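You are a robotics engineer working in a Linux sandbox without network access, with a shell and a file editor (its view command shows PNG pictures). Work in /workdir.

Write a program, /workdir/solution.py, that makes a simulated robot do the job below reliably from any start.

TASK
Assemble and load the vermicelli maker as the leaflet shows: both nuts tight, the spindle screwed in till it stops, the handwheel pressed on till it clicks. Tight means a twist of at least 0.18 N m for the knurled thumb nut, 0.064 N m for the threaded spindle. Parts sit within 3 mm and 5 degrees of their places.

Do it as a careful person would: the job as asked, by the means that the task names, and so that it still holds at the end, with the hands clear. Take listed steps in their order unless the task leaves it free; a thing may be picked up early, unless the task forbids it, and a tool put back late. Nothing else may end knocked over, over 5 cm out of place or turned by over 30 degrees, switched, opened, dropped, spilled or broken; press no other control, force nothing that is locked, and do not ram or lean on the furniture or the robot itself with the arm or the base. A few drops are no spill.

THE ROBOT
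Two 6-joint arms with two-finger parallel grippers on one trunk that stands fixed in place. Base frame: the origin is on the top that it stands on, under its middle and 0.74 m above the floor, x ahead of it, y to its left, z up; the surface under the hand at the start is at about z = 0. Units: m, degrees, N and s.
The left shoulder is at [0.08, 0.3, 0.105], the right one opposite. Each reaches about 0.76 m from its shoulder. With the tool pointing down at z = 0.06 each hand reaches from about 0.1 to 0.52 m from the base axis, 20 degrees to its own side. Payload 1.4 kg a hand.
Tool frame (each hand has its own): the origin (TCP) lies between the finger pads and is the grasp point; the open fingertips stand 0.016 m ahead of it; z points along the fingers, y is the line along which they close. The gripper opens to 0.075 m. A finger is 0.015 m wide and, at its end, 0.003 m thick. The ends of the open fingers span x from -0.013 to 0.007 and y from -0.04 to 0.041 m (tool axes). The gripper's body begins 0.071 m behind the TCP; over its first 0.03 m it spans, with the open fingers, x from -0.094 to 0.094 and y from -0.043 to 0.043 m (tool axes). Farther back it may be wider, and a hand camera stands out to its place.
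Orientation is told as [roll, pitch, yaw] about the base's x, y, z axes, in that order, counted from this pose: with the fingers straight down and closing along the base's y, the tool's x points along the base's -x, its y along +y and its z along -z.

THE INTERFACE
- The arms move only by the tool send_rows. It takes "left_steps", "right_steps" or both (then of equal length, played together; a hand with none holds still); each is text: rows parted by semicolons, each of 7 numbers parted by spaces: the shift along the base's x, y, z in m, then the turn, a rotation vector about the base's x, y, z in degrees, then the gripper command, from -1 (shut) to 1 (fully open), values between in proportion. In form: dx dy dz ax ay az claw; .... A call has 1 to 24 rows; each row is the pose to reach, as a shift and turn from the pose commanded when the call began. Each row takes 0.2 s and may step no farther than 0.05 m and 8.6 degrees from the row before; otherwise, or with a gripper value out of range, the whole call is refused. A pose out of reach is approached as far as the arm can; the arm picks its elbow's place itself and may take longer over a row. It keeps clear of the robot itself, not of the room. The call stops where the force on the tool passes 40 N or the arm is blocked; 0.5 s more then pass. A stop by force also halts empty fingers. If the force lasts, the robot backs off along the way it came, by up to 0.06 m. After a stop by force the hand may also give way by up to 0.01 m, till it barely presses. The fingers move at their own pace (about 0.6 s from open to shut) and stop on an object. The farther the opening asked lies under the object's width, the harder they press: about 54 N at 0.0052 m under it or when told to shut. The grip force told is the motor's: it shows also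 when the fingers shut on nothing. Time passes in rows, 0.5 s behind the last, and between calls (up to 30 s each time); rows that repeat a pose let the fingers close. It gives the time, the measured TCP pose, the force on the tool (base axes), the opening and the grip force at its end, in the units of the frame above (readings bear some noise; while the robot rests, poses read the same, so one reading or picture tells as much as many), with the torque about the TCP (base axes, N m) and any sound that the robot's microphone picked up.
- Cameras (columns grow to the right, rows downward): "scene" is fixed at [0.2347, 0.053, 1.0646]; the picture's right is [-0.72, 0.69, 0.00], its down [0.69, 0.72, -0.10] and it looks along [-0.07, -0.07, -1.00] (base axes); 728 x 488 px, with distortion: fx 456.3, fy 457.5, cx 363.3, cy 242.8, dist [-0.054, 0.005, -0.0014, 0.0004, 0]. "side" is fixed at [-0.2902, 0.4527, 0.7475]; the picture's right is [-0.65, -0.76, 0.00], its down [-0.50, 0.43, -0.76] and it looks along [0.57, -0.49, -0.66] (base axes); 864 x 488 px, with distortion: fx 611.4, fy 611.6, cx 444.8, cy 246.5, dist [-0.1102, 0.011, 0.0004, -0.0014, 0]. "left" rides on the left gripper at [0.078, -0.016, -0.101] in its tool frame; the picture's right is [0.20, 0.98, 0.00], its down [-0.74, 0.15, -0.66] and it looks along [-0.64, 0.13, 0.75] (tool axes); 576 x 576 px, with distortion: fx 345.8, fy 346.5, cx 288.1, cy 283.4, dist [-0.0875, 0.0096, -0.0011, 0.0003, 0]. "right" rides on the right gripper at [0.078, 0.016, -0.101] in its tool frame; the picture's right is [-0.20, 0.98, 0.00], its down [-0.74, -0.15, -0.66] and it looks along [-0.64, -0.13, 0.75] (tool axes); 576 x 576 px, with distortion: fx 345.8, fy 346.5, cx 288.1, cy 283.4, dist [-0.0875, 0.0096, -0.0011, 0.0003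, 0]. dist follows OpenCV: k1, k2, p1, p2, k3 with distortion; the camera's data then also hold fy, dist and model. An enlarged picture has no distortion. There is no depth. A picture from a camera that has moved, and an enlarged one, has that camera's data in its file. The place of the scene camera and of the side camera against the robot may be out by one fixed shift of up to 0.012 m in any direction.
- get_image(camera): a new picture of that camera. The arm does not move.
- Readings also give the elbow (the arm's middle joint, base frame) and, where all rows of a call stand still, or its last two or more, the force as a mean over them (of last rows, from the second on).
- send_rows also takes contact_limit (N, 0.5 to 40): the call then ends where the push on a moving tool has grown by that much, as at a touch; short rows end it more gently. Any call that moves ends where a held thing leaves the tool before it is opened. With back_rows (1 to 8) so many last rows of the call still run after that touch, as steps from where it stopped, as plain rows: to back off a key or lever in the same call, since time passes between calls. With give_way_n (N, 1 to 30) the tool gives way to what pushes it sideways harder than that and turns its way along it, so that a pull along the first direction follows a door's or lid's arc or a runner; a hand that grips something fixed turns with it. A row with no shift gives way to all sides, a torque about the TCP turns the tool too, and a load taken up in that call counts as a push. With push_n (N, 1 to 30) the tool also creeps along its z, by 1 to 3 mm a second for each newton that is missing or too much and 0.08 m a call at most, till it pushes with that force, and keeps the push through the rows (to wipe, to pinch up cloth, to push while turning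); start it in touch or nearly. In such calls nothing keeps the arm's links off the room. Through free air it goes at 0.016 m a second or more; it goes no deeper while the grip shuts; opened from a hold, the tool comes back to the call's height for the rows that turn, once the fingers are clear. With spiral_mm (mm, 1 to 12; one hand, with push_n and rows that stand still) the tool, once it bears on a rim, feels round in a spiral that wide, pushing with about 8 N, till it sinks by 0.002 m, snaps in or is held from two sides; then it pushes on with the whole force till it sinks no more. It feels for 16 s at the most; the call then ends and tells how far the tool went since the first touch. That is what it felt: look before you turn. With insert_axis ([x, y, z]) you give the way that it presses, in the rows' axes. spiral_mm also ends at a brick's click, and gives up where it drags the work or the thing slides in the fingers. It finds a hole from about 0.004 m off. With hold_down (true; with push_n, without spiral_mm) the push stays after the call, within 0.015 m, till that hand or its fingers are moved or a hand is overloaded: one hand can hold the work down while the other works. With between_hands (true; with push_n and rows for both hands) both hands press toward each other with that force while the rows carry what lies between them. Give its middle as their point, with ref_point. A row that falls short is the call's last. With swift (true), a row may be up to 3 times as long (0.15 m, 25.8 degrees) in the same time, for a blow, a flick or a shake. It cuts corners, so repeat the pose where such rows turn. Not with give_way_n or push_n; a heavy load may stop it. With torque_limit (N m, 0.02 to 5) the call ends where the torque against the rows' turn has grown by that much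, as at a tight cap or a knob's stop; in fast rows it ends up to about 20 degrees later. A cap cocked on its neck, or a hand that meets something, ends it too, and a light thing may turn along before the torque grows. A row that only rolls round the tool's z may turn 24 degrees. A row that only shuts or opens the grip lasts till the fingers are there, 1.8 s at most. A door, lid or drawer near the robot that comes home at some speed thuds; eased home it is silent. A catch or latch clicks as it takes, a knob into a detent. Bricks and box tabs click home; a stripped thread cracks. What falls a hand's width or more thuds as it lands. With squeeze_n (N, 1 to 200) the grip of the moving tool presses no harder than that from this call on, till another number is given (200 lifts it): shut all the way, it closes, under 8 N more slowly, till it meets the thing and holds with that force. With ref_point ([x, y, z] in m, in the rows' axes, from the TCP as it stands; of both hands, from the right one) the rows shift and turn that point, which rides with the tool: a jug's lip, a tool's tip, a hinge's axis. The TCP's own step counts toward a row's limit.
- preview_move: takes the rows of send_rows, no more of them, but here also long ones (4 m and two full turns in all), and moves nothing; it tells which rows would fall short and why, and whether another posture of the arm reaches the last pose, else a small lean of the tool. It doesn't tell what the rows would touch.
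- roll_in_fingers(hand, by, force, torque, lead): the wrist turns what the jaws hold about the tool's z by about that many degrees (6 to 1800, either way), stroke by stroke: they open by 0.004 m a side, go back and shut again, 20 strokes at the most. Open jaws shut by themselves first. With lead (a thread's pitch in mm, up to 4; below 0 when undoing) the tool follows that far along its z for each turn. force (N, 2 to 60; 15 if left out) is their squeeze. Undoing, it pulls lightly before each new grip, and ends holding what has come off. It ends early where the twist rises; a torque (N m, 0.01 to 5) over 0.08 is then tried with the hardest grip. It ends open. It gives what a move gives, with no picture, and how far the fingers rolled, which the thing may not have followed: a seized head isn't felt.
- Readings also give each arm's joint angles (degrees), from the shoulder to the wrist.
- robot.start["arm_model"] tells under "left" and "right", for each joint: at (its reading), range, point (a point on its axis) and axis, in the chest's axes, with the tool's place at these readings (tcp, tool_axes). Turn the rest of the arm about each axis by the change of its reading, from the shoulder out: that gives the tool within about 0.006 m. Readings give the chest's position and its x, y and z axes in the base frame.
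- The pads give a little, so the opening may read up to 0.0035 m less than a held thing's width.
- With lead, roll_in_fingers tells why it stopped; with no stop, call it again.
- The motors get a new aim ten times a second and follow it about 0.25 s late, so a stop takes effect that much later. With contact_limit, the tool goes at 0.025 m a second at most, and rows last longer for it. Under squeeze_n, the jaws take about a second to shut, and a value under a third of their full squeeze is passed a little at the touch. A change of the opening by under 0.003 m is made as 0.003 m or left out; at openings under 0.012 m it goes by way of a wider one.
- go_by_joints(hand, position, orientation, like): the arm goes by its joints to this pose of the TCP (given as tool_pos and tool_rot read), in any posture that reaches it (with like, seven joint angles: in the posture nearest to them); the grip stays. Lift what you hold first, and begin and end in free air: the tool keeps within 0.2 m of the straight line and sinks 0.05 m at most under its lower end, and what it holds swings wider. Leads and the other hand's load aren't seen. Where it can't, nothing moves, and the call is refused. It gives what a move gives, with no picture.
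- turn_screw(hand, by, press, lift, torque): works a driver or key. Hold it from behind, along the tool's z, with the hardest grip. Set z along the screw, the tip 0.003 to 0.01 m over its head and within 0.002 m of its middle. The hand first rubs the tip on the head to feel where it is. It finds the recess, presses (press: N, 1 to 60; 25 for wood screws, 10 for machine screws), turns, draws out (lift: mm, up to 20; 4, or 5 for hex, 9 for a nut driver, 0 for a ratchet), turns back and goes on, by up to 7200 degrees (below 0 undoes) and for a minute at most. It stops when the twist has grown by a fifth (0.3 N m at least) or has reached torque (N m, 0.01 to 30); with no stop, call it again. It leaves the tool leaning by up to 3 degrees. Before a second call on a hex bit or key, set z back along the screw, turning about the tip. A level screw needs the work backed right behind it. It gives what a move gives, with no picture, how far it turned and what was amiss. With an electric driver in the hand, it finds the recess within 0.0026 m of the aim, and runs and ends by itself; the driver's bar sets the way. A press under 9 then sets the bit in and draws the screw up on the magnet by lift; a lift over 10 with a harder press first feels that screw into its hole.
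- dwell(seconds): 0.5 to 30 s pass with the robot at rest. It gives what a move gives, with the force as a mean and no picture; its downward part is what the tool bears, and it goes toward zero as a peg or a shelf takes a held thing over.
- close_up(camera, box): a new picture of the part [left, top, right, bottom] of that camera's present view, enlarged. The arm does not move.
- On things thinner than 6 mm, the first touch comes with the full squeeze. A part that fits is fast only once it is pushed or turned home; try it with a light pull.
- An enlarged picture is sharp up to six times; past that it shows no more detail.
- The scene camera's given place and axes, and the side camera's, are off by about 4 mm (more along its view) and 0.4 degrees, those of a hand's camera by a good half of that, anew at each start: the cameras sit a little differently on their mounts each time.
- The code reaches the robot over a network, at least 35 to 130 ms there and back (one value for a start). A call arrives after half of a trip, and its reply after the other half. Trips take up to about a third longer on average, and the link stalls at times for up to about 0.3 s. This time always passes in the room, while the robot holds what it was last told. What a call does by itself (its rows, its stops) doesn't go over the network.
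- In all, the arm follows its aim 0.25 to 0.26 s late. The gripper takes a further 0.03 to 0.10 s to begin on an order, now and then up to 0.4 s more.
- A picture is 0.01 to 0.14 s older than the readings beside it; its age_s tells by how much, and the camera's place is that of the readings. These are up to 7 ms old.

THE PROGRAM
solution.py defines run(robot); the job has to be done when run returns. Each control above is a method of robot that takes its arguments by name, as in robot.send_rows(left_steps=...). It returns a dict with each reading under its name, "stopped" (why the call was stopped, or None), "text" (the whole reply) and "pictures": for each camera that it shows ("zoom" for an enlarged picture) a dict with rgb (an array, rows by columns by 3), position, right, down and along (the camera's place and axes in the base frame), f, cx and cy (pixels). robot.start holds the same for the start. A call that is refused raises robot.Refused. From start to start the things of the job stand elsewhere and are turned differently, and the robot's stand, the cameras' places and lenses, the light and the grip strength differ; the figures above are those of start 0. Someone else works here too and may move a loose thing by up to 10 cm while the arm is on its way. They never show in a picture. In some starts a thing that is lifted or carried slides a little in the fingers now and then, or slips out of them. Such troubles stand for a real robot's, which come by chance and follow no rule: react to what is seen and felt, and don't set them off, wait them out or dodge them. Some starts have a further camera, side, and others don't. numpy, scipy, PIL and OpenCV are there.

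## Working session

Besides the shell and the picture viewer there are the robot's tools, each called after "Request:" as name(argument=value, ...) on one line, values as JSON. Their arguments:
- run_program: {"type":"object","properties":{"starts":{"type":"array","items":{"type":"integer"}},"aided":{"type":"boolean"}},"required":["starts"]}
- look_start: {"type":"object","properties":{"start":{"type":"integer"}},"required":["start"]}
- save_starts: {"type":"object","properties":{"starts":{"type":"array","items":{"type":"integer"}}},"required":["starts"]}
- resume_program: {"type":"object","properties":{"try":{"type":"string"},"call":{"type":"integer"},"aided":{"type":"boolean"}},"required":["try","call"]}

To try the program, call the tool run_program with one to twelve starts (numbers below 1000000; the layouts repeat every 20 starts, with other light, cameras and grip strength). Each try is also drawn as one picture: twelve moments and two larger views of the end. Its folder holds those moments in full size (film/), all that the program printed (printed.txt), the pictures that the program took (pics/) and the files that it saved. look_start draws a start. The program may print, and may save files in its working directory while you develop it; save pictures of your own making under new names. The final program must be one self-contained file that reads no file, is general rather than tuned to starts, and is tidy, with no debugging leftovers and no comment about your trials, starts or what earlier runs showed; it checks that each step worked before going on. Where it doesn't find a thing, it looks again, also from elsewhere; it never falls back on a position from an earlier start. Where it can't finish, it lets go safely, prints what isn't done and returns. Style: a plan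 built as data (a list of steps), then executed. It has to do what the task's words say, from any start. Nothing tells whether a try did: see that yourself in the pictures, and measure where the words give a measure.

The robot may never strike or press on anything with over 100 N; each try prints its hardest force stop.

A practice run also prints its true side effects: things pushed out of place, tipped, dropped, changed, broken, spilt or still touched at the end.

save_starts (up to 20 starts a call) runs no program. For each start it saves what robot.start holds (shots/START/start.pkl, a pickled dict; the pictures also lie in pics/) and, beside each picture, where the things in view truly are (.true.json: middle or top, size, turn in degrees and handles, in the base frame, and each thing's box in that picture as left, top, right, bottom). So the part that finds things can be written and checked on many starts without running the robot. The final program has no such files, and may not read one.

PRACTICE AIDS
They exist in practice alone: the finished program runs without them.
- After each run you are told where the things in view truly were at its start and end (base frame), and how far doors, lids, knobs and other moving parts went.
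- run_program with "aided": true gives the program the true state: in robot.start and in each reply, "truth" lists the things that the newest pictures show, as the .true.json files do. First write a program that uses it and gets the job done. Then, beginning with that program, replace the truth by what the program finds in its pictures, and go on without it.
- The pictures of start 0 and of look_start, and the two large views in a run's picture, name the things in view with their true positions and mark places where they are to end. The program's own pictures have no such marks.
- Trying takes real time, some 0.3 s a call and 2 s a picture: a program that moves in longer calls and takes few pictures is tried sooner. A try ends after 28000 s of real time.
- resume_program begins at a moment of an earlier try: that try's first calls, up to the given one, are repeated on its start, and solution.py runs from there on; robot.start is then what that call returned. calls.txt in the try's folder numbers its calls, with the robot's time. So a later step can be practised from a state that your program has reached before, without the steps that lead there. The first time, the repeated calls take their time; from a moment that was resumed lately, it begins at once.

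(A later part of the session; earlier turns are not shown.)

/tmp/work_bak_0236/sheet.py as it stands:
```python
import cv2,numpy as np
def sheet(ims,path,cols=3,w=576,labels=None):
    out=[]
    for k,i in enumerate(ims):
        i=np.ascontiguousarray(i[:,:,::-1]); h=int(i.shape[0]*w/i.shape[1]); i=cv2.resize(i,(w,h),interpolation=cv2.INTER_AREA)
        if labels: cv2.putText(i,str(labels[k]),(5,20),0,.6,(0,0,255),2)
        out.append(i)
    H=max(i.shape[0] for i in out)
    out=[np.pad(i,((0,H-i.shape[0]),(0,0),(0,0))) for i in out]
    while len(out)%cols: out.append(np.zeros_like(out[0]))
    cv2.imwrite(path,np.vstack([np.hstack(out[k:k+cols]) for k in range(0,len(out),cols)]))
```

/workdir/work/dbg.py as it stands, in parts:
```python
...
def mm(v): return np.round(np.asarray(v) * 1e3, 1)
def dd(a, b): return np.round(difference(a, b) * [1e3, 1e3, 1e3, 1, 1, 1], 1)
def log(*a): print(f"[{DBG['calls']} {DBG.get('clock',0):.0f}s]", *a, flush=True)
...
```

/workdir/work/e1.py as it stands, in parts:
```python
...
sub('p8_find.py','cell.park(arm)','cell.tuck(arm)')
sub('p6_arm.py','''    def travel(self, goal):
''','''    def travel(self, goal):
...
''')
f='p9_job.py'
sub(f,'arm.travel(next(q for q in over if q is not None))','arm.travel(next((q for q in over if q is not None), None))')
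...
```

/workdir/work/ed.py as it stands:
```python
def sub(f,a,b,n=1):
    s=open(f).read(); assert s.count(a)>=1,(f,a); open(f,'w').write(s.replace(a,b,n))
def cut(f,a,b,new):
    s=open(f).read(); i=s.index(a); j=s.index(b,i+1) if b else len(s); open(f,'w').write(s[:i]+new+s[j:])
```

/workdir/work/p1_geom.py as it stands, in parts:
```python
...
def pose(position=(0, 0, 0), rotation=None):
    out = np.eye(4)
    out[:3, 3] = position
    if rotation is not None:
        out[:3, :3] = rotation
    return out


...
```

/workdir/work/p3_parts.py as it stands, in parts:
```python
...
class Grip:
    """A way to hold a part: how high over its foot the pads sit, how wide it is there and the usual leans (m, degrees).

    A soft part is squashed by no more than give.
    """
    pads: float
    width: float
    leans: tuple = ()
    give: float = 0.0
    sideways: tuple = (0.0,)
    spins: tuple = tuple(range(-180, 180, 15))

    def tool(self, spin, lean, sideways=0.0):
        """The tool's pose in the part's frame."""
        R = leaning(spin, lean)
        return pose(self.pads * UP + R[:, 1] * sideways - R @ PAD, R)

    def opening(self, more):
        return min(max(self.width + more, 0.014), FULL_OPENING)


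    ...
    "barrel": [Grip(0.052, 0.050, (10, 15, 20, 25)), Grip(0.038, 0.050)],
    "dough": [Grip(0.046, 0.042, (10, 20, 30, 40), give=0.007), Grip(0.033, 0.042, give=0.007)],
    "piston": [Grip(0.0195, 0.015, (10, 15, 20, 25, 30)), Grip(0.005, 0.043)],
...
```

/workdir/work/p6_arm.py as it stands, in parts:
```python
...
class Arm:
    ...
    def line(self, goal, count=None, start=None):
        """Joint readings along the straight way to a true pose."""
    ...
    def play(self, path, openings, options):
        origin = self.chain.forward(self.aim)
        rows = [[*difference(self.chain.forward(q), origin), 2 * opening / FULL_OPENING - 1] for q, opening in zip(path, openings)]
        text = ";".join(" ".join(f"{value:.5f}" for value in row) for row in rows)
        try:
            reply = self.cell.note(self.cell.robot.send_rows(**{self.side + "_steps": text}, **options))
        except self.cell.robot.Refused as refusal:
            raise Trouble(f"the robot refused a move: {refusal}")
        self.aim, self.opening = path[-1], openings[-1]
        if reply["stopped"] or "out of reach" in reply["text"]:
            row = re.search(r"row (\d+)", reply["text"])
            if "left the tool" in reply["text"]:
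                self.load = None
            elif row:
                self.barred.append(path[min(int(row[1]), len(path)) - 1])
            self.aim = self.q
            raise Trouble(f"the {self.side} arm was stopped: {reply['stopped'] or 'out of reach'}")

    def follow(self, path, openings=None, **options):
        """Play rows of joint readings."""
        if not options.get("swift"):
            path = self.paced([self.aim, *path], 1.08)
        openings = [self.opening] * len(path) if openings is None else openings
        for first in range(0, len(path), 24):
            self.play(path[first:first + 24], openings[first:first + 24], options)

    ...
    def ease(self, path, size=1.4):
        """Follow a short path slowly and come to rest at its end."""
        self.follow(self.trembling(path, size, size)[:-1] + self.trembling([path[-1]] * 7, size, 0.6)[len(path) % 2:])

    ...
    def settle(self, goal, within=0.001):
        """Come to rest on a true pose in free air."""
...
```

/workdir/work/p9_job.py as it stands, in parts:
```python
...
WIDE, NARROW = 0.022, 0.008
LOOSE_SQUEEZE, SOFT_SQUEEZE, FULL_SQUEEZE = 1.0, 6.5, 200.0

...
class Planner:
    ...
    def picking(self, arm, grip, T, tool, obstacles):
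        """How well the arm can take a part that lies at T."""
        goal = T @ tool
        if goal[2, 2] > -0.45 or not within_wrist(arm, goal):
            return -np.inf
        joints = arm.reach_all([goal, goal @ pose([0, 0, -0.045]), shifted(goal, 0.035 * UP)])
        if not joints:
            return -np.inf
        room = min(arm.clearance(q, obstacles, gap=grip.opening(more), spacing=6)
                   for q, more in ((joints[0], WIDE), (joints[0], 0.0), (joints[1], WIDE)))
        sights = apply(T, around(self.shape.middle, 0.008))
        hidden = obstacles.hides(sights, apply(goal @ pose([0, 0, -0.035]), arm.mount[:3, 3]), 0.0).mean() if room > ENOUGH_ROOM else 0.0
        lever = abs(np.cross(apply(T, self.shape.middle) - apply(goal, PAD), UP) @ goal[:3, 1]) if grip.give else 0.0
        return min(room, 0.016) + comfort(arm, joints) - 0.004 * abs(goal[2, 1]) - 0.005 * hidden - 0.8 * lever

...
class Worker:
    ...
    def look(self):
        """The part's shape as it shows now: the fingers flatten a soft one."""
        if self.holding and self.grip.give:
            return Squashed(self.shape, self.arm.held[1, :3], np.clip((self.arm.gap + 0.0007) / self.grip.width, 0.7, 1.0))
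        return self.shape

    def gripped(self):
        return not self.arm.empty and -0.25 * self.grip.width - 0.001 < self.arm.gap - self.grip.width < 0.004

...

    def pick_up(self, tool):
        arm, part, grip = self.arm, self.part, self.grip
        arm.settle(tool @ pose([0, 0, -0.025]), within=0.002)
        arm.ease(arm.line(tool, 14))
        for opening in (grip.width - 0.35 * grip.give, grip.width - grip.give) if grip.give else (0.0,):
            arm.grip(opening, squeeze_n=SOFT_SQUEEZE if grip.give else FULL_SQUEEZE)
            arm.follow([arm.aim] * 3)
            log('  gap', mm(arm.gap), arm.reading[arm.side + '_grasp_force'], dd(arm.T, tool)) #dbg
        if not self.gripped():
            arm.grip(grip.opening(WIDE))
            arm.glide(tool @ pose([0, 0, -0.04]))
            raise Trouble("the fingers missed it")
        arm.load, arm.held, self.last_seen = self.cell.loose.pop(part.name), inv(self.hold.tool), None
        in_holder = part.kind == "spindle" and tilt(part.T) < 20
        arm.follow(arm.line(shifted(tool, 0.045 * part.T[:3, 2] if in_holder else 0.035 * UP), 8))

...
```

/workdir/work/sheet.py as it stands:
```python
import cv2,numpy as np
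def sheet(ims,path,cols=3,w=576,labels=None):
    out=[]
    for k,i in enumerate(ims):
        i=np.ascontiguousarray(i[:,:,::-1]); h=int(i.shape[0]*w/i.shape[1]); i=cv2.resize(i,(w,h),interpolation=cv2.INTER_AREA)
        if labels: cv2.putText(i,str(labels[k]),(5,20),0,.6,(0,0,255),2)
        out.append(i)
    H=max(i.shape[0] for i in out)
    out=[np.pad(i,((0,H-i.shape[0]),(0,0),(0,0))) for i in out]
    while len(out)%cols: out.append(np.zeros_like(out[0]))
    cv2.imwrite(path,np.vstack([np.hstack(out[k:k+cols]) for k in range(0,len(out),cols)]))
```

Request:
run_program(starts=[121,122])

```text
start 121: the program ran to its end; ended at 578 s after 333 calls; force stops 0; side effects: bt tee was pushed out of place; picture: runs/028_start121/film.png
truly, at the start (base frame, m): brass noodle die middle [0.378, 0.289, 0.015], turned 175.0 degrees; press barrel middle [0.262, 0.125, 0.042], turned -164.0 degrees; roll of rice dough middle [0.519, 0.248, 0.021], turned 83.0 degrees; press piston middle [0.33, 0.095, 0.02], turned -175.0 degrees; press crossbar middle [0.427, -0.376, 0.016], turned -178.0 degrees; knurled thumb nut middle [0.2, -0.177, 0.016], turned -38.0 degrees; knurled thumb nut middle [0.462, -0.177, 0.012], turned 146.0 degrees; threaded spindle middle [0.32, -0.35, 0.055], turned -90.0 degrees; press handwheel middle [0.324, -0.218, 0.021], turned 46.0 degrees; spindle board middle [0.325, -0.275, 0.019], turned -90.0 degrees; pink napkin middle [0.383, 0.398, 0.019], its own corners [[0.364, 0.342, 0.001], [0.277, 0.374, 0.017], [0.333, 0.443, 0.001], [0.509, 0.348, 0.006]], 26% lying open; barrel board middle [0.325, 0.165, 0.004], turned -90.0 degrees; yellow t-shirt middle [0.391, -0.517, 0.032], its own corners (two of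 the hem, then the upper outer ends) [[0.289, -0.544, 0.002], [0.378, -0.559, 0.001], [0.464, -0.589, 0.003], [0.353, -0.424, 0.001]], the middle of its top edge [0.487, -0.483, 0.009], 23% lying open; vermicelli maker stand middle [0.26, -0.055, 0.082], turned -90.0 degrees; vermicelli maker leaflet middle [0.588, -0.055, 0.133], turned -90.0 degrees
truly, at the end (base frame, m): brass noodle die middle [0.378, 0.289, 0.015], turned 175.0 degrees; press barrel middle [0.262, 0.125, 0.042], turned -164.0 degrees; roll of rice dough middle [0.261, 0.184, 0.029], turned 147.0 degrees; press piston middle [0.33, 0.095, 0.02], turned -175.0 degrees; press crossbar middle [0.176, -0.504, 0.018], turned 124.0 degrees; knurled thumb nut middle [0.2, -0.177, 0.016], turned -38.0 degrees; knurled thumb nut middle [0.462, -0.177, 0.012], turned 146.0 degrees; threaded spindle middle [0.32, -0.35, 0.055], turned -90.0 degrees; press handwheel middle [0.324, -0.218, 0.021], turned 46.0 degrees; yellow t-shirt middle [0.22, -0.548, 0.016], its own corners (two of the hem, then the upper outer ends) [[0.186, -0.581, 0.001], [0.277, -0.589, 0.004], [0.298, -0.597, 0.021], [0.222, -0.424, 0.001]], the middle of its top edge [0.296, -0.464, 0.014], 25% lying open; pink napkin middle [0.383, 0.398, 0.019], its own corners [[0.364, 0.342, 0.001], [0.277, 0.374, 0.017], [0.333, 0.443, 0.001], [0.509, 0.348, 0.006]], 26% lying open; spindle board middle [0.325, -0.275, 0.019], turned -90.0 degrees; barrel board middle [0.325, 0.165, 0.004], turned -90.0 degrees; vermicelli maker stand middle [0.26, -0.055, 0.082], turned -90.0 degrees

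start 122: the program ran to its end; ended at 435 s after 239 calls; force stops 0; side effects: bp dough is still touched; picture: runs/028_start122/film.png
truly, at the start (base frame, m): brass noodle die middle [0.28, 0.064, 0.017], turned -122.0 degrees; press barrel middle [0.262, 0.239, 0.039], turned 67.0 degrees; roll of rice dough middle [0.518, 0.301, 0.021], turned -6.0 degrees; press piston middle [0.354, 0.157, 0.02], turned 12.0 degrees; press crossbar middle [0.465, -0.325, 0.024], turned -90.0 degrees; knurled thumb nut middle [0.272, -0.232, 0.016], turned -9.0 degrees; knurled thumb nut middle [0.284, -0.447, 0.009], turned 25.0 degrees; threaded spindle middle [0.37, -0.4, 0.055], turned -90.0 degrees; press handwheel middle [0.36, -0.267, 0.021], turned -90.0 degrees; pink napkin middle [0.433, 0.349, 0.02], its own corners [[0.414, 0.292, 0.001], [0.327, 0.323, 0.017], [0.383, 0.393, 0.001], [0.561, 0.311, 0.004]], 26% lying open; spindle board middle [0.375, -0.325, 0.019], turned -90.0 degrees; barrel board middle [0.375, 0.115, 0.004], turned -90.0 degrees; vermicelli maker stand middle [0.31, -0.105, 0.082], turned -90.0 degrees; yellow t-shirt middle [0.441, -0.567, 0.032], its own corners (two of the hem, then the upper outer ends) [[0.339, -0.594, 0.002], [0.428, -0.609, 0.001], [0.514, -0.639, 0.003], [0.403, -0.474, 0.001]], the middle of its top edge [0.537, -0.533, 0.009], 23% lying open; vermicelli maker leaflet middle [0.628, -0.048, 0.133], turned -88.0 degrees
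truly, at the end (base frame, m): brass noodle die middle [0.28, 0.064, 0.017], turned -122.0 degrees; press barrel middle [0.262, 0.239, 0.039], turned 67.0 degrees; roll of rice dough middle [0.207, 0.37, 0.236], turned 24.0 degrees; press piston middle [0.354, 0.157, 0.02], turned 12.0 degrees; press crossbar middle [0.192, -0.496, 0.008], turned -59.0 degrees; knurled thumb nut middle [0.272, -0.232, 0.016], turned -9.0 degrees; knurled thumb nut middle [0.284, -0.447, 0.009], turned 25.0 degrees; threaded spindle middle [0.37, -0.4, 0.055], turned -90.0 degrees; press handwheel middle [0.36, -0.267, 0.021], turned -90.0 degrees; pink napkin middle [0.433, 0.349, 0.02], its own corners [[0.414, 0.292, 0.001], [0.327, 0.323, 0.017], [0.383, 0.394, 0.001], [0.563, 0.311, 0.003]], 26% lying open; spindle board middle [0.375, -0.325, 0.019], turned -90.0 degrees; yellow t-shirt middle [0.441, -0.567, 0.032], its own corners (two of the hem, then the upper outer ends) [[0.339, -0.594, 0.002], [0.428, -0.609, 0.001], [0.514, -0.639, 0.003], [0.403, -0.474, 0.001]], the middle of its top edge [0.537, -0.533, 0.009], 23% lying open; barrel board middle [0.375, 0.115, 0.004], turned -90.0 degrees; vermicelli maker stand middle [0.31, -0.105, 0.082], turned -90.0 degrees
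```

```bash
cd /workdir/runs; for s in 121 122; do sed -n '/STEP/,$p' 028_start$s/log.txt | grep -vE "review| hold " | cut -c1-200; echo; done
```

```text
[58 109s] STEP lay dough
[70 129s]   see dough 0.7 260 [-2.9  1.9 -3.9  0.1  1.   0.2] z 17.6 tilt 89.4
[70 129s]   worth 15.2 13.7
[72 132s]   see dough 0.67 302 [ 0.9  0.8  0.4 -0.  -0.4  0.1] z 18.0 tilt 89.9
[72 132s]   worth 15.2 13.9
[75 145s]   robot: stopped in row 2 (left hand): the held thing left the tool; the commanded pose is now the measured one
lay the dough: the left arm was stopped: stopped in row 2 (left hand): the held thing left the tool; the commanded pose is now the measured one
[75 145s] TROUBLE the left arm was stopped: stopped in row 2 (left hand): the held thing left the tool; the commanded pose is now the measured one
[89 156s]   stand 0.84 [ 0.   0.  -0.1  0.  -0.  -0. ]
[100 176s]   see dough 0.69 261 [-0.4 -0.9 -0.1  0.   0.3 -0. ] z 17.9 tilt 89.5
[100 176s]   worth 13.9 14.0
[102 179s]   see dough 0.67 303 [ 0.6 -0.2  0.  -0.  -0.3 -0. ] z 17.9 tilt 89.9
[102 179s]   worth 13.9 13.8
[105 192s]   robot: stopped in row 2 (left hand): the held thing left the tool; the commanded pose is now the measured one
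lay the dough: the left arm was stopped: stopped in row 2 (left hand): the held thing left the tool; the commanded pose is now the measured one
[105 192s] TROUBLE the left arm was stopped: stopped in row 2 (left hand): the held thing left the tool; the commanded pose is now the measured one
[119 204s]   stand 0.84 [ 0.   0.  -0.1  0.  -0.   0. ]
[130 226s]   see dough 0.7 260 [-0.3  1.2  0.   0.   0.4 -0.2] z 18.0 tilt 89.5
[130 226s]   worth 13.8 14.1
[132 229s]   see dough 0.68 303 [ 0.4 -0.7  0.1 -0.  -0.4 -0. ] z 18.1 tilt 89.9
[132 229s]   worth 13.8 13.9
[136 242s]   gap 38.8 0.8 [-0.3  0.2  1.4  0.1 -0.1  0.1]
[137 244s]   robot: stopped in row 2 (left hand): the held thing left the tool; the commanded pose is now the measured one
lay the dough: the left arm was stopped: stopped in row 2 (left hand): the held thing left the tool; the commanded pose is now the measured one
[137 244s] TROUBLE the left arm was stopped: stopped in row 2 (left hand): the held thing left the tool; the commanded pose is now the measured one
[137 244s] FAILED dough 3 attempts failed
[137 244s] STEP lay dough
[147 260s]   see dough 0.71 260 [0.1 1.5 0.2 0.  0.3 0.1] z 18.2 tilt 89.5
[147 260s]   worth 13.9 14.3
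[149 262s]   see dough 0.67 305 [ 0.1 -0.5  0.  -0.  -0.4 -0.1] z 18.3 tilt 89.9
[149 262s]   worth 13.9 14.1
[153 277s]   gap 39.1 1.6 [-1.3  0.3  1.4 -0.1 -0.1  0.2]
[154 278s]   robot: stopped in row 2 (left hand): the held thing left the tool; the commanded pose is now the measured one
lay the dough: the left arm was stopped: stopped in row 2 (left hand): the held thing left the tool; the commanded pose is now the measured one
[154 278s] TROUBLE the left arm was stopped: stopped in row 2 (left hand): the held thing left the tool; the commanded pose is now the measured one
[168 289s]   stand 0.85 [ 0.   0.  -0.1  0.  -0.   0. ]
[179 309s]   see dough 0.69 261 [-0.2  0.1 -0.2  0.   0.4  0.1] z 18.1 tilt 89.5
[179 309s]   worth 14.1 14.1
[181 311s]   see dough 0.67 302 [ 0.6 -0.8 -0.4 -0.  -0.3 -0. ] z 17.7 tilt 89.8
[181 311s]   worth 14.1 13.6
[185 326s]   gap 39.1 1.1 [-1.1  0.5  0.9  0.   0.   0.1]
[186 328s]   robot: stopped in row 2 (left hand): the held thing left the tool; the commanded pose is now the measured one
lay the dough: the left arm was stopped: stopped in row 2 (left hand): the held thing left the tool; the commanded pose is now the measured one
[186 328s] TROUBLE the left arm was stopped: stopped in row 2 (left hand): the held thing left the tool; the commanded pose is now the measured one
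[200 339s]   stand 0.85 [ 0.   0.  -0.1  0.  -0.   0. ]
[211 359s]   see dough 0.7 259 [-0.3 -0.2  0.1  0.   0.3 -0.1] z 17.7 tilt 89.5
[211 359s]   worth 13.6 13.8
[213 362s]   see dough 0.68 302 [ 0.4 -0.1  0.2 -0.  -0.4 -0. ] z 18.0 tilt 89.9
[213 362s]   worth 13.6 13.8
[217 376s]   gap 39.4 1.4 [-1.2 -0.7  2.3  0.1  0.1  0. ]
[219 383s]   gap 37.4 2.3 [-1.1 -1.1  2.3  0.1  0.1  0. ]
[221 385s]   load dough 0.66 262 [ 0.5  0.4  1.4 -0.2  0.1 -0. ] gap 37.4
[221 385s]   sits 0.3 0
[225 390s] HELD [(np.float64(37.4), 2.4), (np.float64(37.4), 2.6), (np.float64(37.4), 2.7), (np.float64(37.4), 3.6)]
[225 390s]   route left 0.02 3 20.0
[226 397s]   robot: stopped in row 24 (left hand): the held thing left the tool; the commanded pose is now the measured one
lay the dough: the left arm was stopped: stopped in row 24 (left hand): the held thing left the tool; the commanded pose is now the measured one
[226 397s] TROUBLE the left arm was stopped: stopped in row 24 (left hand): the held thing left the tool; the commanded pose is now the measured one
[226 397s] FAILED dough 3 attempts failed
[226 397s] STEP lay crossbar
[234 397s]   turning right 0.011 0 13.4 0 [ 180.  -500.1    0. ]
[238 410s]   see crossbar 0.88 200 [-0.6  1.8 -3.4  3.2  1.8  0.4] z 7.7 tilt 0.3
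[238 410s]   worth 13.4 11.4
[240 413s]   see crossbar 0.86 211 [ 0.9 -1.1  0.6  0.2 -0.2 -0.3] z 8.2 tilt 0.5
[240 413s]   worth 13.4 12.2
[246 434s]   gap 27.5 50.2 [ 2.1 -0.5  5.  -0.1 -1.1 -0.1]
[248 436s]   load crossbar 0.89 179 [ 2.5 -0.5  5.2  1.5  1.1 -0.1] gap 27.5
[248 436s]   sits 5.2 2
[248 436s]   route right 0.02 3 20.0
[249 440s]   robot: stopped in row 8 (right hand): the held thing left the tool; the commanded pose is now the measured one
lay the crossbar: the right arm was stopped: stopped in row 8 (right hand): the held thing left the tool; the commanded pose is now the measured one
[249 440s] TROUBLE the right arm was stopped: stopped in row 8 (right hand): the held thing left the tool; the commanded pose is now the measured one
[263 449s]   stand 0.85 [ 0.   0.  -0.1  0.  -0.  -0. ]
[278 449s]   option crossbar 0.57 251 [ 388.4 -444.1   10.1] 4 -5.6
[279 449s]   option crossbar 0.41 329 [205.5 -51.4  32.8] 91 8.1
[280 449s]   option crossbar 0.5 344 [330.4 -53.1  25.2] 94 1.2
[281 449s]   option dough 0.23 147 [265.8 194.2  31. ] 95 4.7
[282 449s]   option dough 0.25 142 [ 704.7 -281.2   29.6] 2 0.5
[283 449s]   option dough 0.23 119 [257.4 175.8  38. ] 3 0.6
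[283 449s]   turning right 0.011 0 5.4 0 [ 180.  -500.1    0. ]
[286 475s]   see crossbar 0.67 238 [-0.6  0.9  3.1 -1.5  1.1 -1. ] z 5.2 tilt 5.4
[286 475s]   worth 5.4 6.1
[288 478s]   see crossbar 0.69 244 [ 0.4 -0.5  0.2 -1.9  0.4 -0.1] z 5.4 tilt 7.4
[288 478s]   worth 5.4 6.1
[292 496s]   gap 30.3 49.9 [ 1.3 -1.3  3.7 -0.6 -0.6  0. ]
[294 498s]   load crossbar 0.8 185 [ 1.8  0.7  4.2  1.6 -0.3 -0.8] gap 30.3
[294 498s]   sits 4.1 2
[294 498s]   route right 0.02 3 20.0
[298 517s]   set down [ 1.2 -2.1  8.9 -0.7 -0.6  0. ] 2
[312 532s]   see crossbar 0.67 237 [ 4.5 -2.1  5.9 -3.6 -1.4  1.3] z 6.6 tilt 3.8
[312 532s]   worth 11.6 16.9
[314 534s]   see crossbar 0.67 244 [ 1.4  0.   1.5 -1.6 -0.4  0.2] z 8.2 tilt 5.5
[314 534s]   worth 11.6 18.0
[319 552s]   gap 30.3 49.8 [ 1.9 -2.7  2.3 -0.3 -0.1 -0.2]
[321 554s]   load crossbar 0.78 197 [ 5.6  1.2 -3.  -1.2 -2.4 -0.7] gap 30.3
[321 554s]   sits -1.7 3
[325 559s] HELD [(np.float64(30.3), 49.1), (np.float64(30.3), 49.4), (np.float64(30.3), 49.4), (np.float64(30.3), 49.6)]
[328 570s]   set down [ 0.9 -1.4  6.9 -0.7 -0.4  0.2] 3
{'wall send_rows': 5784, 'n send_rows': 147, 'wall get_image': 29, 'n get_image': 11, 'wall close_up': 668, 'n close_up': 167, 'wall dwell': 180, 'n dwell': 8} cpu 192

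[55 110s] STEP lay dough
[67 129s]   see dough 0.64 237 [-0.4 -0.7 -1.1  0.7 -0.1 -0.5] z 20.3 tilt 91.0
[67 129s]   worth 13.4 12.3
[69 130s]   see dough 0.64 278 [ 0.4  0.3 -1.  -1.   0.2  0.3] z 19.3 tilt 90.0
[69 130s]   worth 13.4 13.3
[73 144s]   gap 39.1 1.4 [-0.8 -0.2  0.8 -0.1  0.1 -0.1]
[74 146s]   robot: stopped in row 2 (left hand): the held thing left the tool; the commanded pose is now the measured one
lay the dough: the left arm was stopped: stopped in row 2 (left hand): the held thing left the tool; the commanded pose is now the measured one
[74 146s] TROUBLE the left arm was stopped: stopped in row 2 (left hand): the held thing left the tool; the commanded pose is now the measured one
[88 158s]   stand 0.82 [-0.1  0.1 -0.1 -0.  -0.  -0. ]
[100 183s]   see dough 0.64 230 [-0.7  0.2  1.   1.2 -0.2 -0.1] z 20.3 tilt 91.2
[100 183s]   worth 13.3 12.7
[102 185s]   see dough 0.65 278 [ 1.2  1.5  0.2 -0.7  0.1  0.2] z 20.5 tilt 90.5
[102 185s]   worth 13.3 13.4
[106 199s]   gap 39.1 1.4 [ 1.4 -0.3  4.3 -0.1 -0.6 -0.1]
[108 201s]   gap 35.9 4.1 [ 1.4 -0.5  4.3 -0.  -0.5 -0.2]
[110 203s]   load dough 0.58 287 [-3.3  0.5  6.  -0.2 -1.6  0.5] gap 35.9
[110 203s]   sits -0.9 2
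[114 214s] HELD [(np.float64(35.9), 3.7), (np.float64(35.9), 3.8), (np.float64(35.9), 4.0), (np.float64(35.9), 4.2)]
[114 214s]   route left 0.02 3 20.0
[120 239s]   set down [-1.6  0.6  0.5  0.1  0.3 -0. ] 13
[124 246s] STEP lay dough
[133 252s]   see dough 0.7 235 [-4.   3.9 -6.4  0.5 -0.   0. ] z 5.8 tilt 0.5
[133 252s]   worth 18.4 18.3
[135 255s]   see dough 0.73 273 [ 0.1 -1.   0.4 -0.  -0.1 -0. ] z 6.2 tilt 0.5
[135 255s]   worth 18.4 18.3
[141 277s]   gap 39.1 0.9 [ 1.6 -0.3  2.8 -0.3 -0.6  0. ]
[142 278s]   robot: stopped in row 2 (left hand): the held thing left the tool; the commanded pose is now the measured one
lay the dough: the left arm was stopped: stopped in row 2 (left hand): the held thing left the tool; the commanded pose is now the measured one
[142 278s] TROUBLE the left arm was stopped: stopped in row 2 (left hand): the held thing left the tool; the commanded pose is now the measured one
[156 289s]   stand 0.82 [-0.  -0.  -0.1 -0.  -0.  -0. ]
[167 302s]   see dough 0.68 245 [ 0.5  0.6 -0.   0.  -0.3 -0. ] z 6.2 tilt 0.6
[167 302s]   worth 18.3 18.3
[169 305s]   see dough 0.75 281 [-0.2 -0.5 -0.2 -0.1  0.4  0. ] z 6.0 tilt 0.4
[169 305s]   worth 18.3 18.3
[173 319s]   gap 40.0 0.6 [ 0.1  0.1  1.6 -0.2 -0.2  0. ]
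[174 320s]   robot: stopped in row 2 (left hand): the held thing left the tool; the commanded pose is now the measured one
lay the dough: the left arm was stopped: stopped in row 2 (left hand): the held thing left the tool; the commanded pose is now the measured one
[174 320s] TROUBLE the left arm was stopped: stopped in row 2 (left hand): the held thing left the tool; the commanded pose is now the measured one
[188 331s]   stand 0.82 [-0.  -0.  -0.1 -0.  -0.  -0. ]
[199 344s]   see dough 0.7 244 [ 0.4  0.   0.5  0.1 -0.3 -0. ] z 6.5 tilt 0.5
[199 344s]   worth 18.3 18.3
[201 347s]   see dough 0.77 280 [-0.4 -0.5 -0.3 -0.   0.3  0. ] z 6.2 tilt 0.5
[201 347s]   worth 18.3 18.3
[204 359s]   robot: stopped in row 2 (left hand): the held thing left the tool; the commanded pose is now the measured one
lay the dough: the left arm was stopped: stopped in row 2 (left hand): the held thing left the tool; the commanded pose is now the measured one
[204 359s] TROUBLE the left arm was stopped: stopped in row 2 (left hand): the held thing left the tool; the commanded pose is now the measured one
[204 359s] FAILED dough 3 attempts failed
[204 359s] STEP lay crossbar
[214 371s]   see crossbar 0.92 258 [-3.  -3.1 -1.3 -0.3  0.2  0. ] z 15.6 tilt 2.4
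[214 371s]   worth 16.4 15.2
[216 374s]   see crossbar 0.93 256 [-0.2 -1.4  0.1  0.1  0.2 -0.2] z 15.7 tilt 2.2
[216 374s]   worth 16.4 15.4
[222 395s]   gap 27.6 55.0 [ 0.4  0.7  4.4  0.  -0.5  0.1]
[224 398s]   load crossbar 0.89 191 [ 1.8  0.   4.1  0.8 -0.2 -0.4] gap 27.6
[224 398s]   sits 4.5 1
[228 402s] HELD [(np.float64(27.6), 55.3), (np.float64(27.6), 55.6), (np.float64(27.6), 55.2), (np.float64(27.6), 55.0)]
[228 402s]   route right 0.02 4 20.0
[234 427s]   set down [ 1.9 -2.1  3.4 -0.5 -0.5  0.1] 1
{'wall send_rows': 1918, 'n send_rows': 116, 'wall get_image': 21, 'n get_image': 8, 'wall close_up': 455, 'n close_up': 107, 'wall dwell': 102, 'n dwell': 8} cpu 126
```

View /workdir/runs/028_start121/film.png

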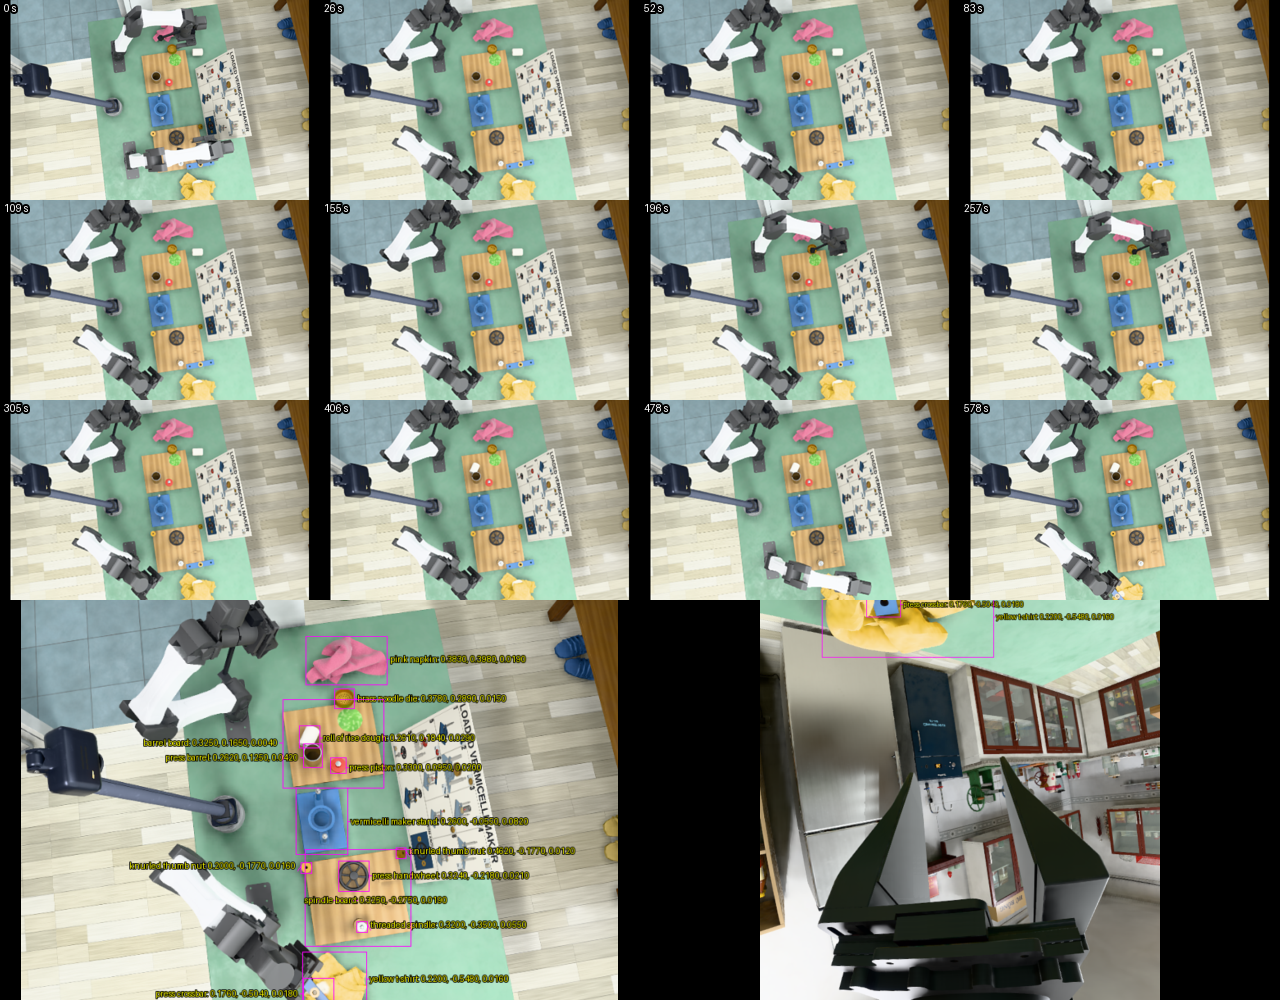

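View /workdir/runs/028_start122/film.png

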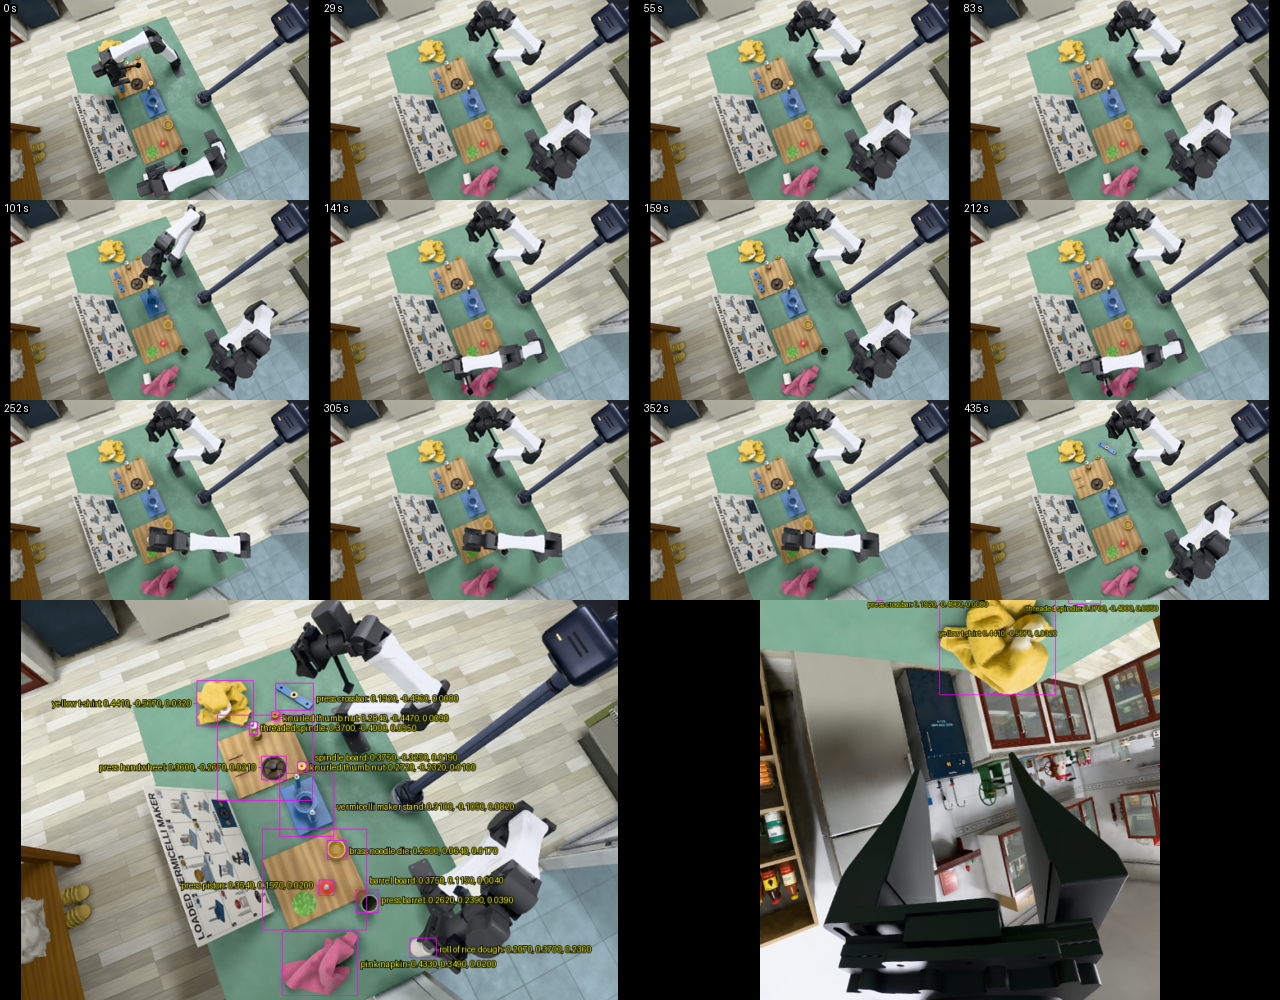

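```bash
cd /workdir/work; python3 -c "
from dev import *
fs=[f for f in sorted(glob.glob('../runs/028_start121/fits/*crossbar_0.jpg'))][-12:]
sheet([cv2.imread(f)[:,:,::-1] for f in fs],'a.png',4,450,[f.split('/')[-1][:-4] for f in fs])
"; grep -h "  gap " ../runs/02[4-7]*/log.txt | awk '{printf "%s ", $4}' | tr ' ' '\n' | sort -n | tr '\n' ' '
```

```text
0.0 0.0 0.0 2.7 2.7 2.8 2.9 3.0 3.0 3.0 3.1 3.1 3.2 3.2 3.2 3.2 3.2 3.2 3.2 3.2 3.2 3.2 3.3 3.3 3.4 3.4 3.4 3.4 3.4 3.4 3.4 3.4 3.4 3.4 3.5 3.6 3.6 3.7 13.9 14.0 14.0 14.0 14.3 14.3 14.3 14.3 14.3 14.3 14.4 14.4 14.4 14.4 14.4 14.4 14.4 14.5 14.6 14.6 14.7 14.7 14.7 14.7 14.8 14.8 14.8 14.9 15.0 20.6 22.3 22.3 22.3 22.3 22.3 22.3 22.4 22.4 22.4 22.6 22.6 22.7 22.7 22.7 22.7 22.7 22.8 22.8 22.8 22.8 22.8 22.9 22.9 22.9 22.9 23.0 23.1 23.1 24.8 24.8 24.8 24.8 24.8 24.8 24.8 24.8 24.8 24.8 24.8 24.8 24.8 24.8 24.8 24.8 24.8 24.8 24.8 24.8 24.9 24.9 24.9 24.9 24.9 25.0 25.0 25.0 25.0 25.1 25.1 25.1 25.1 25.1 25.2 25.2 25.2 25.2 25.2 25.2 25.2 25.2 25.2 25.2 25.2 25.2 25.2 25.2 25.3 25.3 25.3 25.3 25.4 25.4 25.5 25.7 25.7 25.8 25.9 25.9 25.9 26.2 26.4 26.4 26.5 26.5 26.6 26.6 26.6 26.6 26.6 26.6 26.6 26.6 26.7 26.7 26.7 26.8 26.9 26.9 26.9 26.9 27.0 27.1 27.4 27.5 27.5 27.5 27.5 27.6 27.6 27.6 27.6 27.6 27.6 27.6 27.6 27.7 27.7 27.7 27.7 27.7 27.7 27.7 27.7 27.7 27.7 27.7 27.7 27.7 27.8 27.8 27.8 27.8 27.8 27.8 27.8 27.8 27.8 27.8 27.9 27.9 27.9 27.9 27.9 27.9 27.9 33.2 33.9 34.0 34.2 34.2 34.4 34.4 34.6 34.6 34.7 35.0 35.1 35.3 35.6 35.9 35.9 36.0 36.0 36.0 36.0 36.0 36.0 36.0 36.1 36.1 36.2 36.4 36.5 36.5 36.5 36.7 36.7 36.7 36.8 37.0 37.4 37.4 37.5 37.6 37.6 42.0 42.0 42.0 48.6 48.8 48.8 48.8 48.9 48.9 49.0 49.0 49.0 49.0 49.0 49.0 49.0 49.0 49.0 49.2 49.2 49.2 49.3 49.3 49.3 49.3 49.3 49.3 49.4 49.4 49.4 49.4 49.5 49.5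 49.5 49.6 49.6 49.6 49.7 
```

View /workdir/work/a.png

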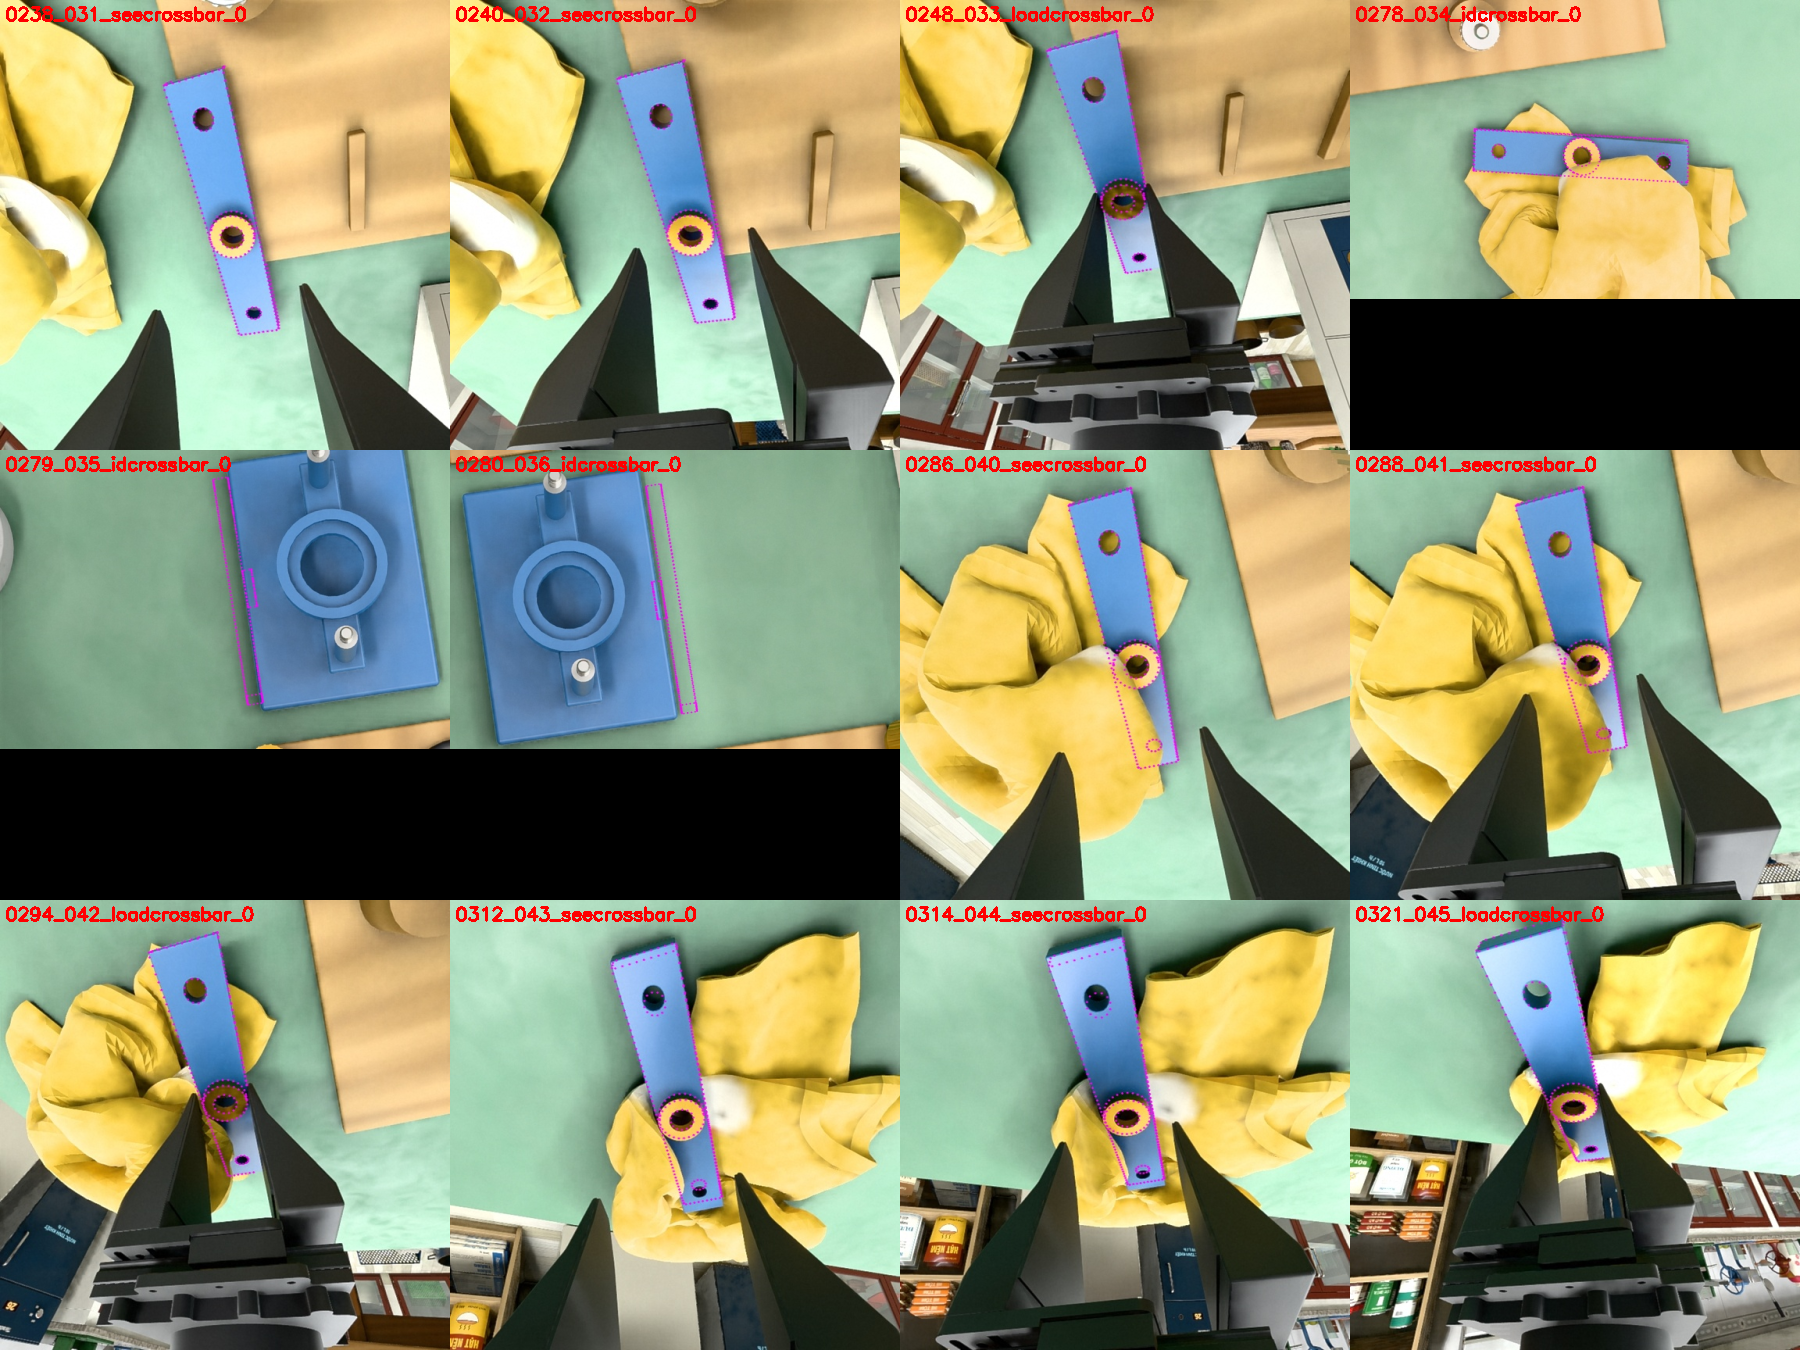

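```bash
cd /workdir/work; cat > e2.py <<'E'
from ed import *
sub('p3_parts.py','''    """A way to hold a part: how high over its foot the pads sit, how wide it is there and the usual leans (m, degrees).

    A soft part is squashed by no more than give.
    """
''','''    """A way to hold a part: how high over its foot the pads sit, how wide it is there and the usual leans (m, degrees)."""
''')
sub('p3_parts.py','''    give: float = 0.0
''','''    soft: bool = False
''')
sub('p3_parts.py','give=0.007','soft=True',2)
sub('p9_job.py','if grip.give else 0.0\n','if grip.soft else 0.0\n')
sub('p9_job.py','self.grip.give:','self.grip.soft:')
sub('p9_job.py','1.0, 6.5, 200.0','1.0, 3.8, 200.0')
cut('p9_job.py','    def pick_up(self, tool):','        if not self.gripped():','''    def close_fingers(self):
        """Grip the part. On a soft one the fingers start afresh until they squash it enough to hold it."""
        arm, grip = self.arm, self.grip
        for attempt in range(5):
            if attempt:
                arm.grip(grip.opening(0.004 + 0.001 * attempt))
            arm.grip(0.0, squeeze_n=SOFT_SQUEEZE + 0.2 * attempt if grip.soft else FULL_SQUEEZE)
            arm.follow([arm.aim] * 3)
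            log('  gap', mm(arm.gap), arm.reading[arm.side + '_grasp_force']) #dbg
            if not grip.soft or arm.gap < 0.875 * grip.width:
                break

    def pick_up(self, tool):
        arm, part, grip = self.arm, self.part, self.grip
        arm.settle(tool @ pose([0, 0, -0.025]), within=0.002)
        arm.ease(arm.line(tool, 14))
        log('  at', dd(arm.T, tool)) #dbg
        self.close_fingers()
''')
sub('p6_arm.py','''            if "left the tool" in reply["text"]:
                self.load = None
            elif row:
''','''            if row and "left the tool" not in reply["text"]:
''')
E
python3 e2.py; sed -n '300,335p;405,450p' p9_job.py
```

```text
    @property
    def clicked(self):
        return self.cell.clicks > self.clicks

    def recover(self):
        """Get both arms into free room. A part that has entered its opening is left there."""
        cell, arm = self.cell, self.arm
        if self.holding and (self.entered or arm.empty):
            arm.load = None
        if self.holding:
            self.see_load()
        if self.entered and self.part not in cell.loose.values():
            self.part.T = cell.stand @ self.part.T
            cell.add_loose(self.part)
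        if arm:
            with contextlib.suppress(Trouble):
                cell.other(arm).back_off()
            with contextlib.suppress(Trouble):
                self.withdraw()
        for arm in cell.arms:
            with contextlib.suppress(Trouble):
                arm.back_off()
        self.survey.find_stand()

    def withdraw(self):
        """Draw the empty hand back from the part, or the held part up from the mouth."""
        arm = self.arm
        if not self.holding:
            self.last_seen = arm.T[:3, 3] if self.last_seen is None else self.last_seen
            arm.grip(max(arm.opening, self.grip.opening(NARROW)))
            arm.draw_back(0.03)
        elif np.hypot(*(self.carried[:2, 3] - self.planner.centre[:2])) < 0.02:
            self.rise()

    # ------------------------------------------------ picking up and setting down

        self.hold, self.arm, self.grip, part.T = hold, arm, hold.grip, hold.T
        cell.tuck(cell.other(arm))
        arm.grip(self.grip.opening(WIDE))
        over = (arm.reach(hold.T @ hold.tool @ pose([0, 0, -back])) for back in (0.1, 0.08, 0.06, 0.045))
        arm.travel(next((q for q in over if q is not None), None))
        if self.suits(0.016, 0.003):
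            arm.glide(part.T @ hold.tool @ pose([0, 0, -0.035]))
            if self.suits(0.007, 0.007):
                self.pick_up(part.T @ hold.tool)

    def close_fingers(self):
        """Grip the part. On a soft one the fingers start afresh until they squash it enough to hold it."""
        arm, grip = self.arm, self.grip
        for attempt in range(5):
            if attempt:
                arm.grip(grip.opening(0.004 + 0.001 * attempt))
            arm.grip(0.0, squeeze_n=SOFT_SQUEEZE + 0.2 * attempt if grip.soft else FULL_SQUEEZE)
            arm.follow([arm.aim] * 3)
            log('  gap', mm(arm.gap), arm.reading[arm.side + '_grasp_force']) #dbg
            if not grip.soft or arm.gap < 0.875 * grip.width:
                break

    def pick_up(self, tool):
        arm, part, grip = self.arm, self.part, self.grip
        arm.settle(tool @ pose([0, 0, -0.025]), within=0.002)
        arm.ease(arm.line(tool, 14))
        log('  at', dd(arm.T, tool)) #dbg
        self.close_fingers()
        if not self.gripped():
            arm.grip(grip.opening(WIDE))
            arm.glide(tool @ pose([0, 0, -0.04]))
            raise Trouble("the fingers missed it")
        arm.load, arm.held, self.last_seen = self.cell.loose.pop(part.name), inv(self.hold.tool), None
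        in_holder = part.kind == "spindle" and tilt(part.T) < 20
        arm.follow(arm.line(shifted(tool, 0.045 * part.T[:3, 2] if in_holder else 0.035 * UP), 8))

    def set_down(self):
        """Put the held part on a free spot, as nearly upright as the arm can, and let it settle in a loose grip."""
        arm = self.arm
        place = self.planner.laying(arm, self.grip, arm.held)
        if place is None:
            raise Trouble("no room to set it down")
        arm.travel(arm.reach(shifted(place @ inv(arm.held), 0.03 * UP)))
        arm.settle(shifted(place @ inv(arm.held), 0.015 * UP), within=0.002)
        arm.ease(arm.pressing(arm.line(place @ inv(arm.held), 12), 0.5))
        log('  set down', dd(arm.T @ arm.held, place), round(tilt(place))) #dbg
```

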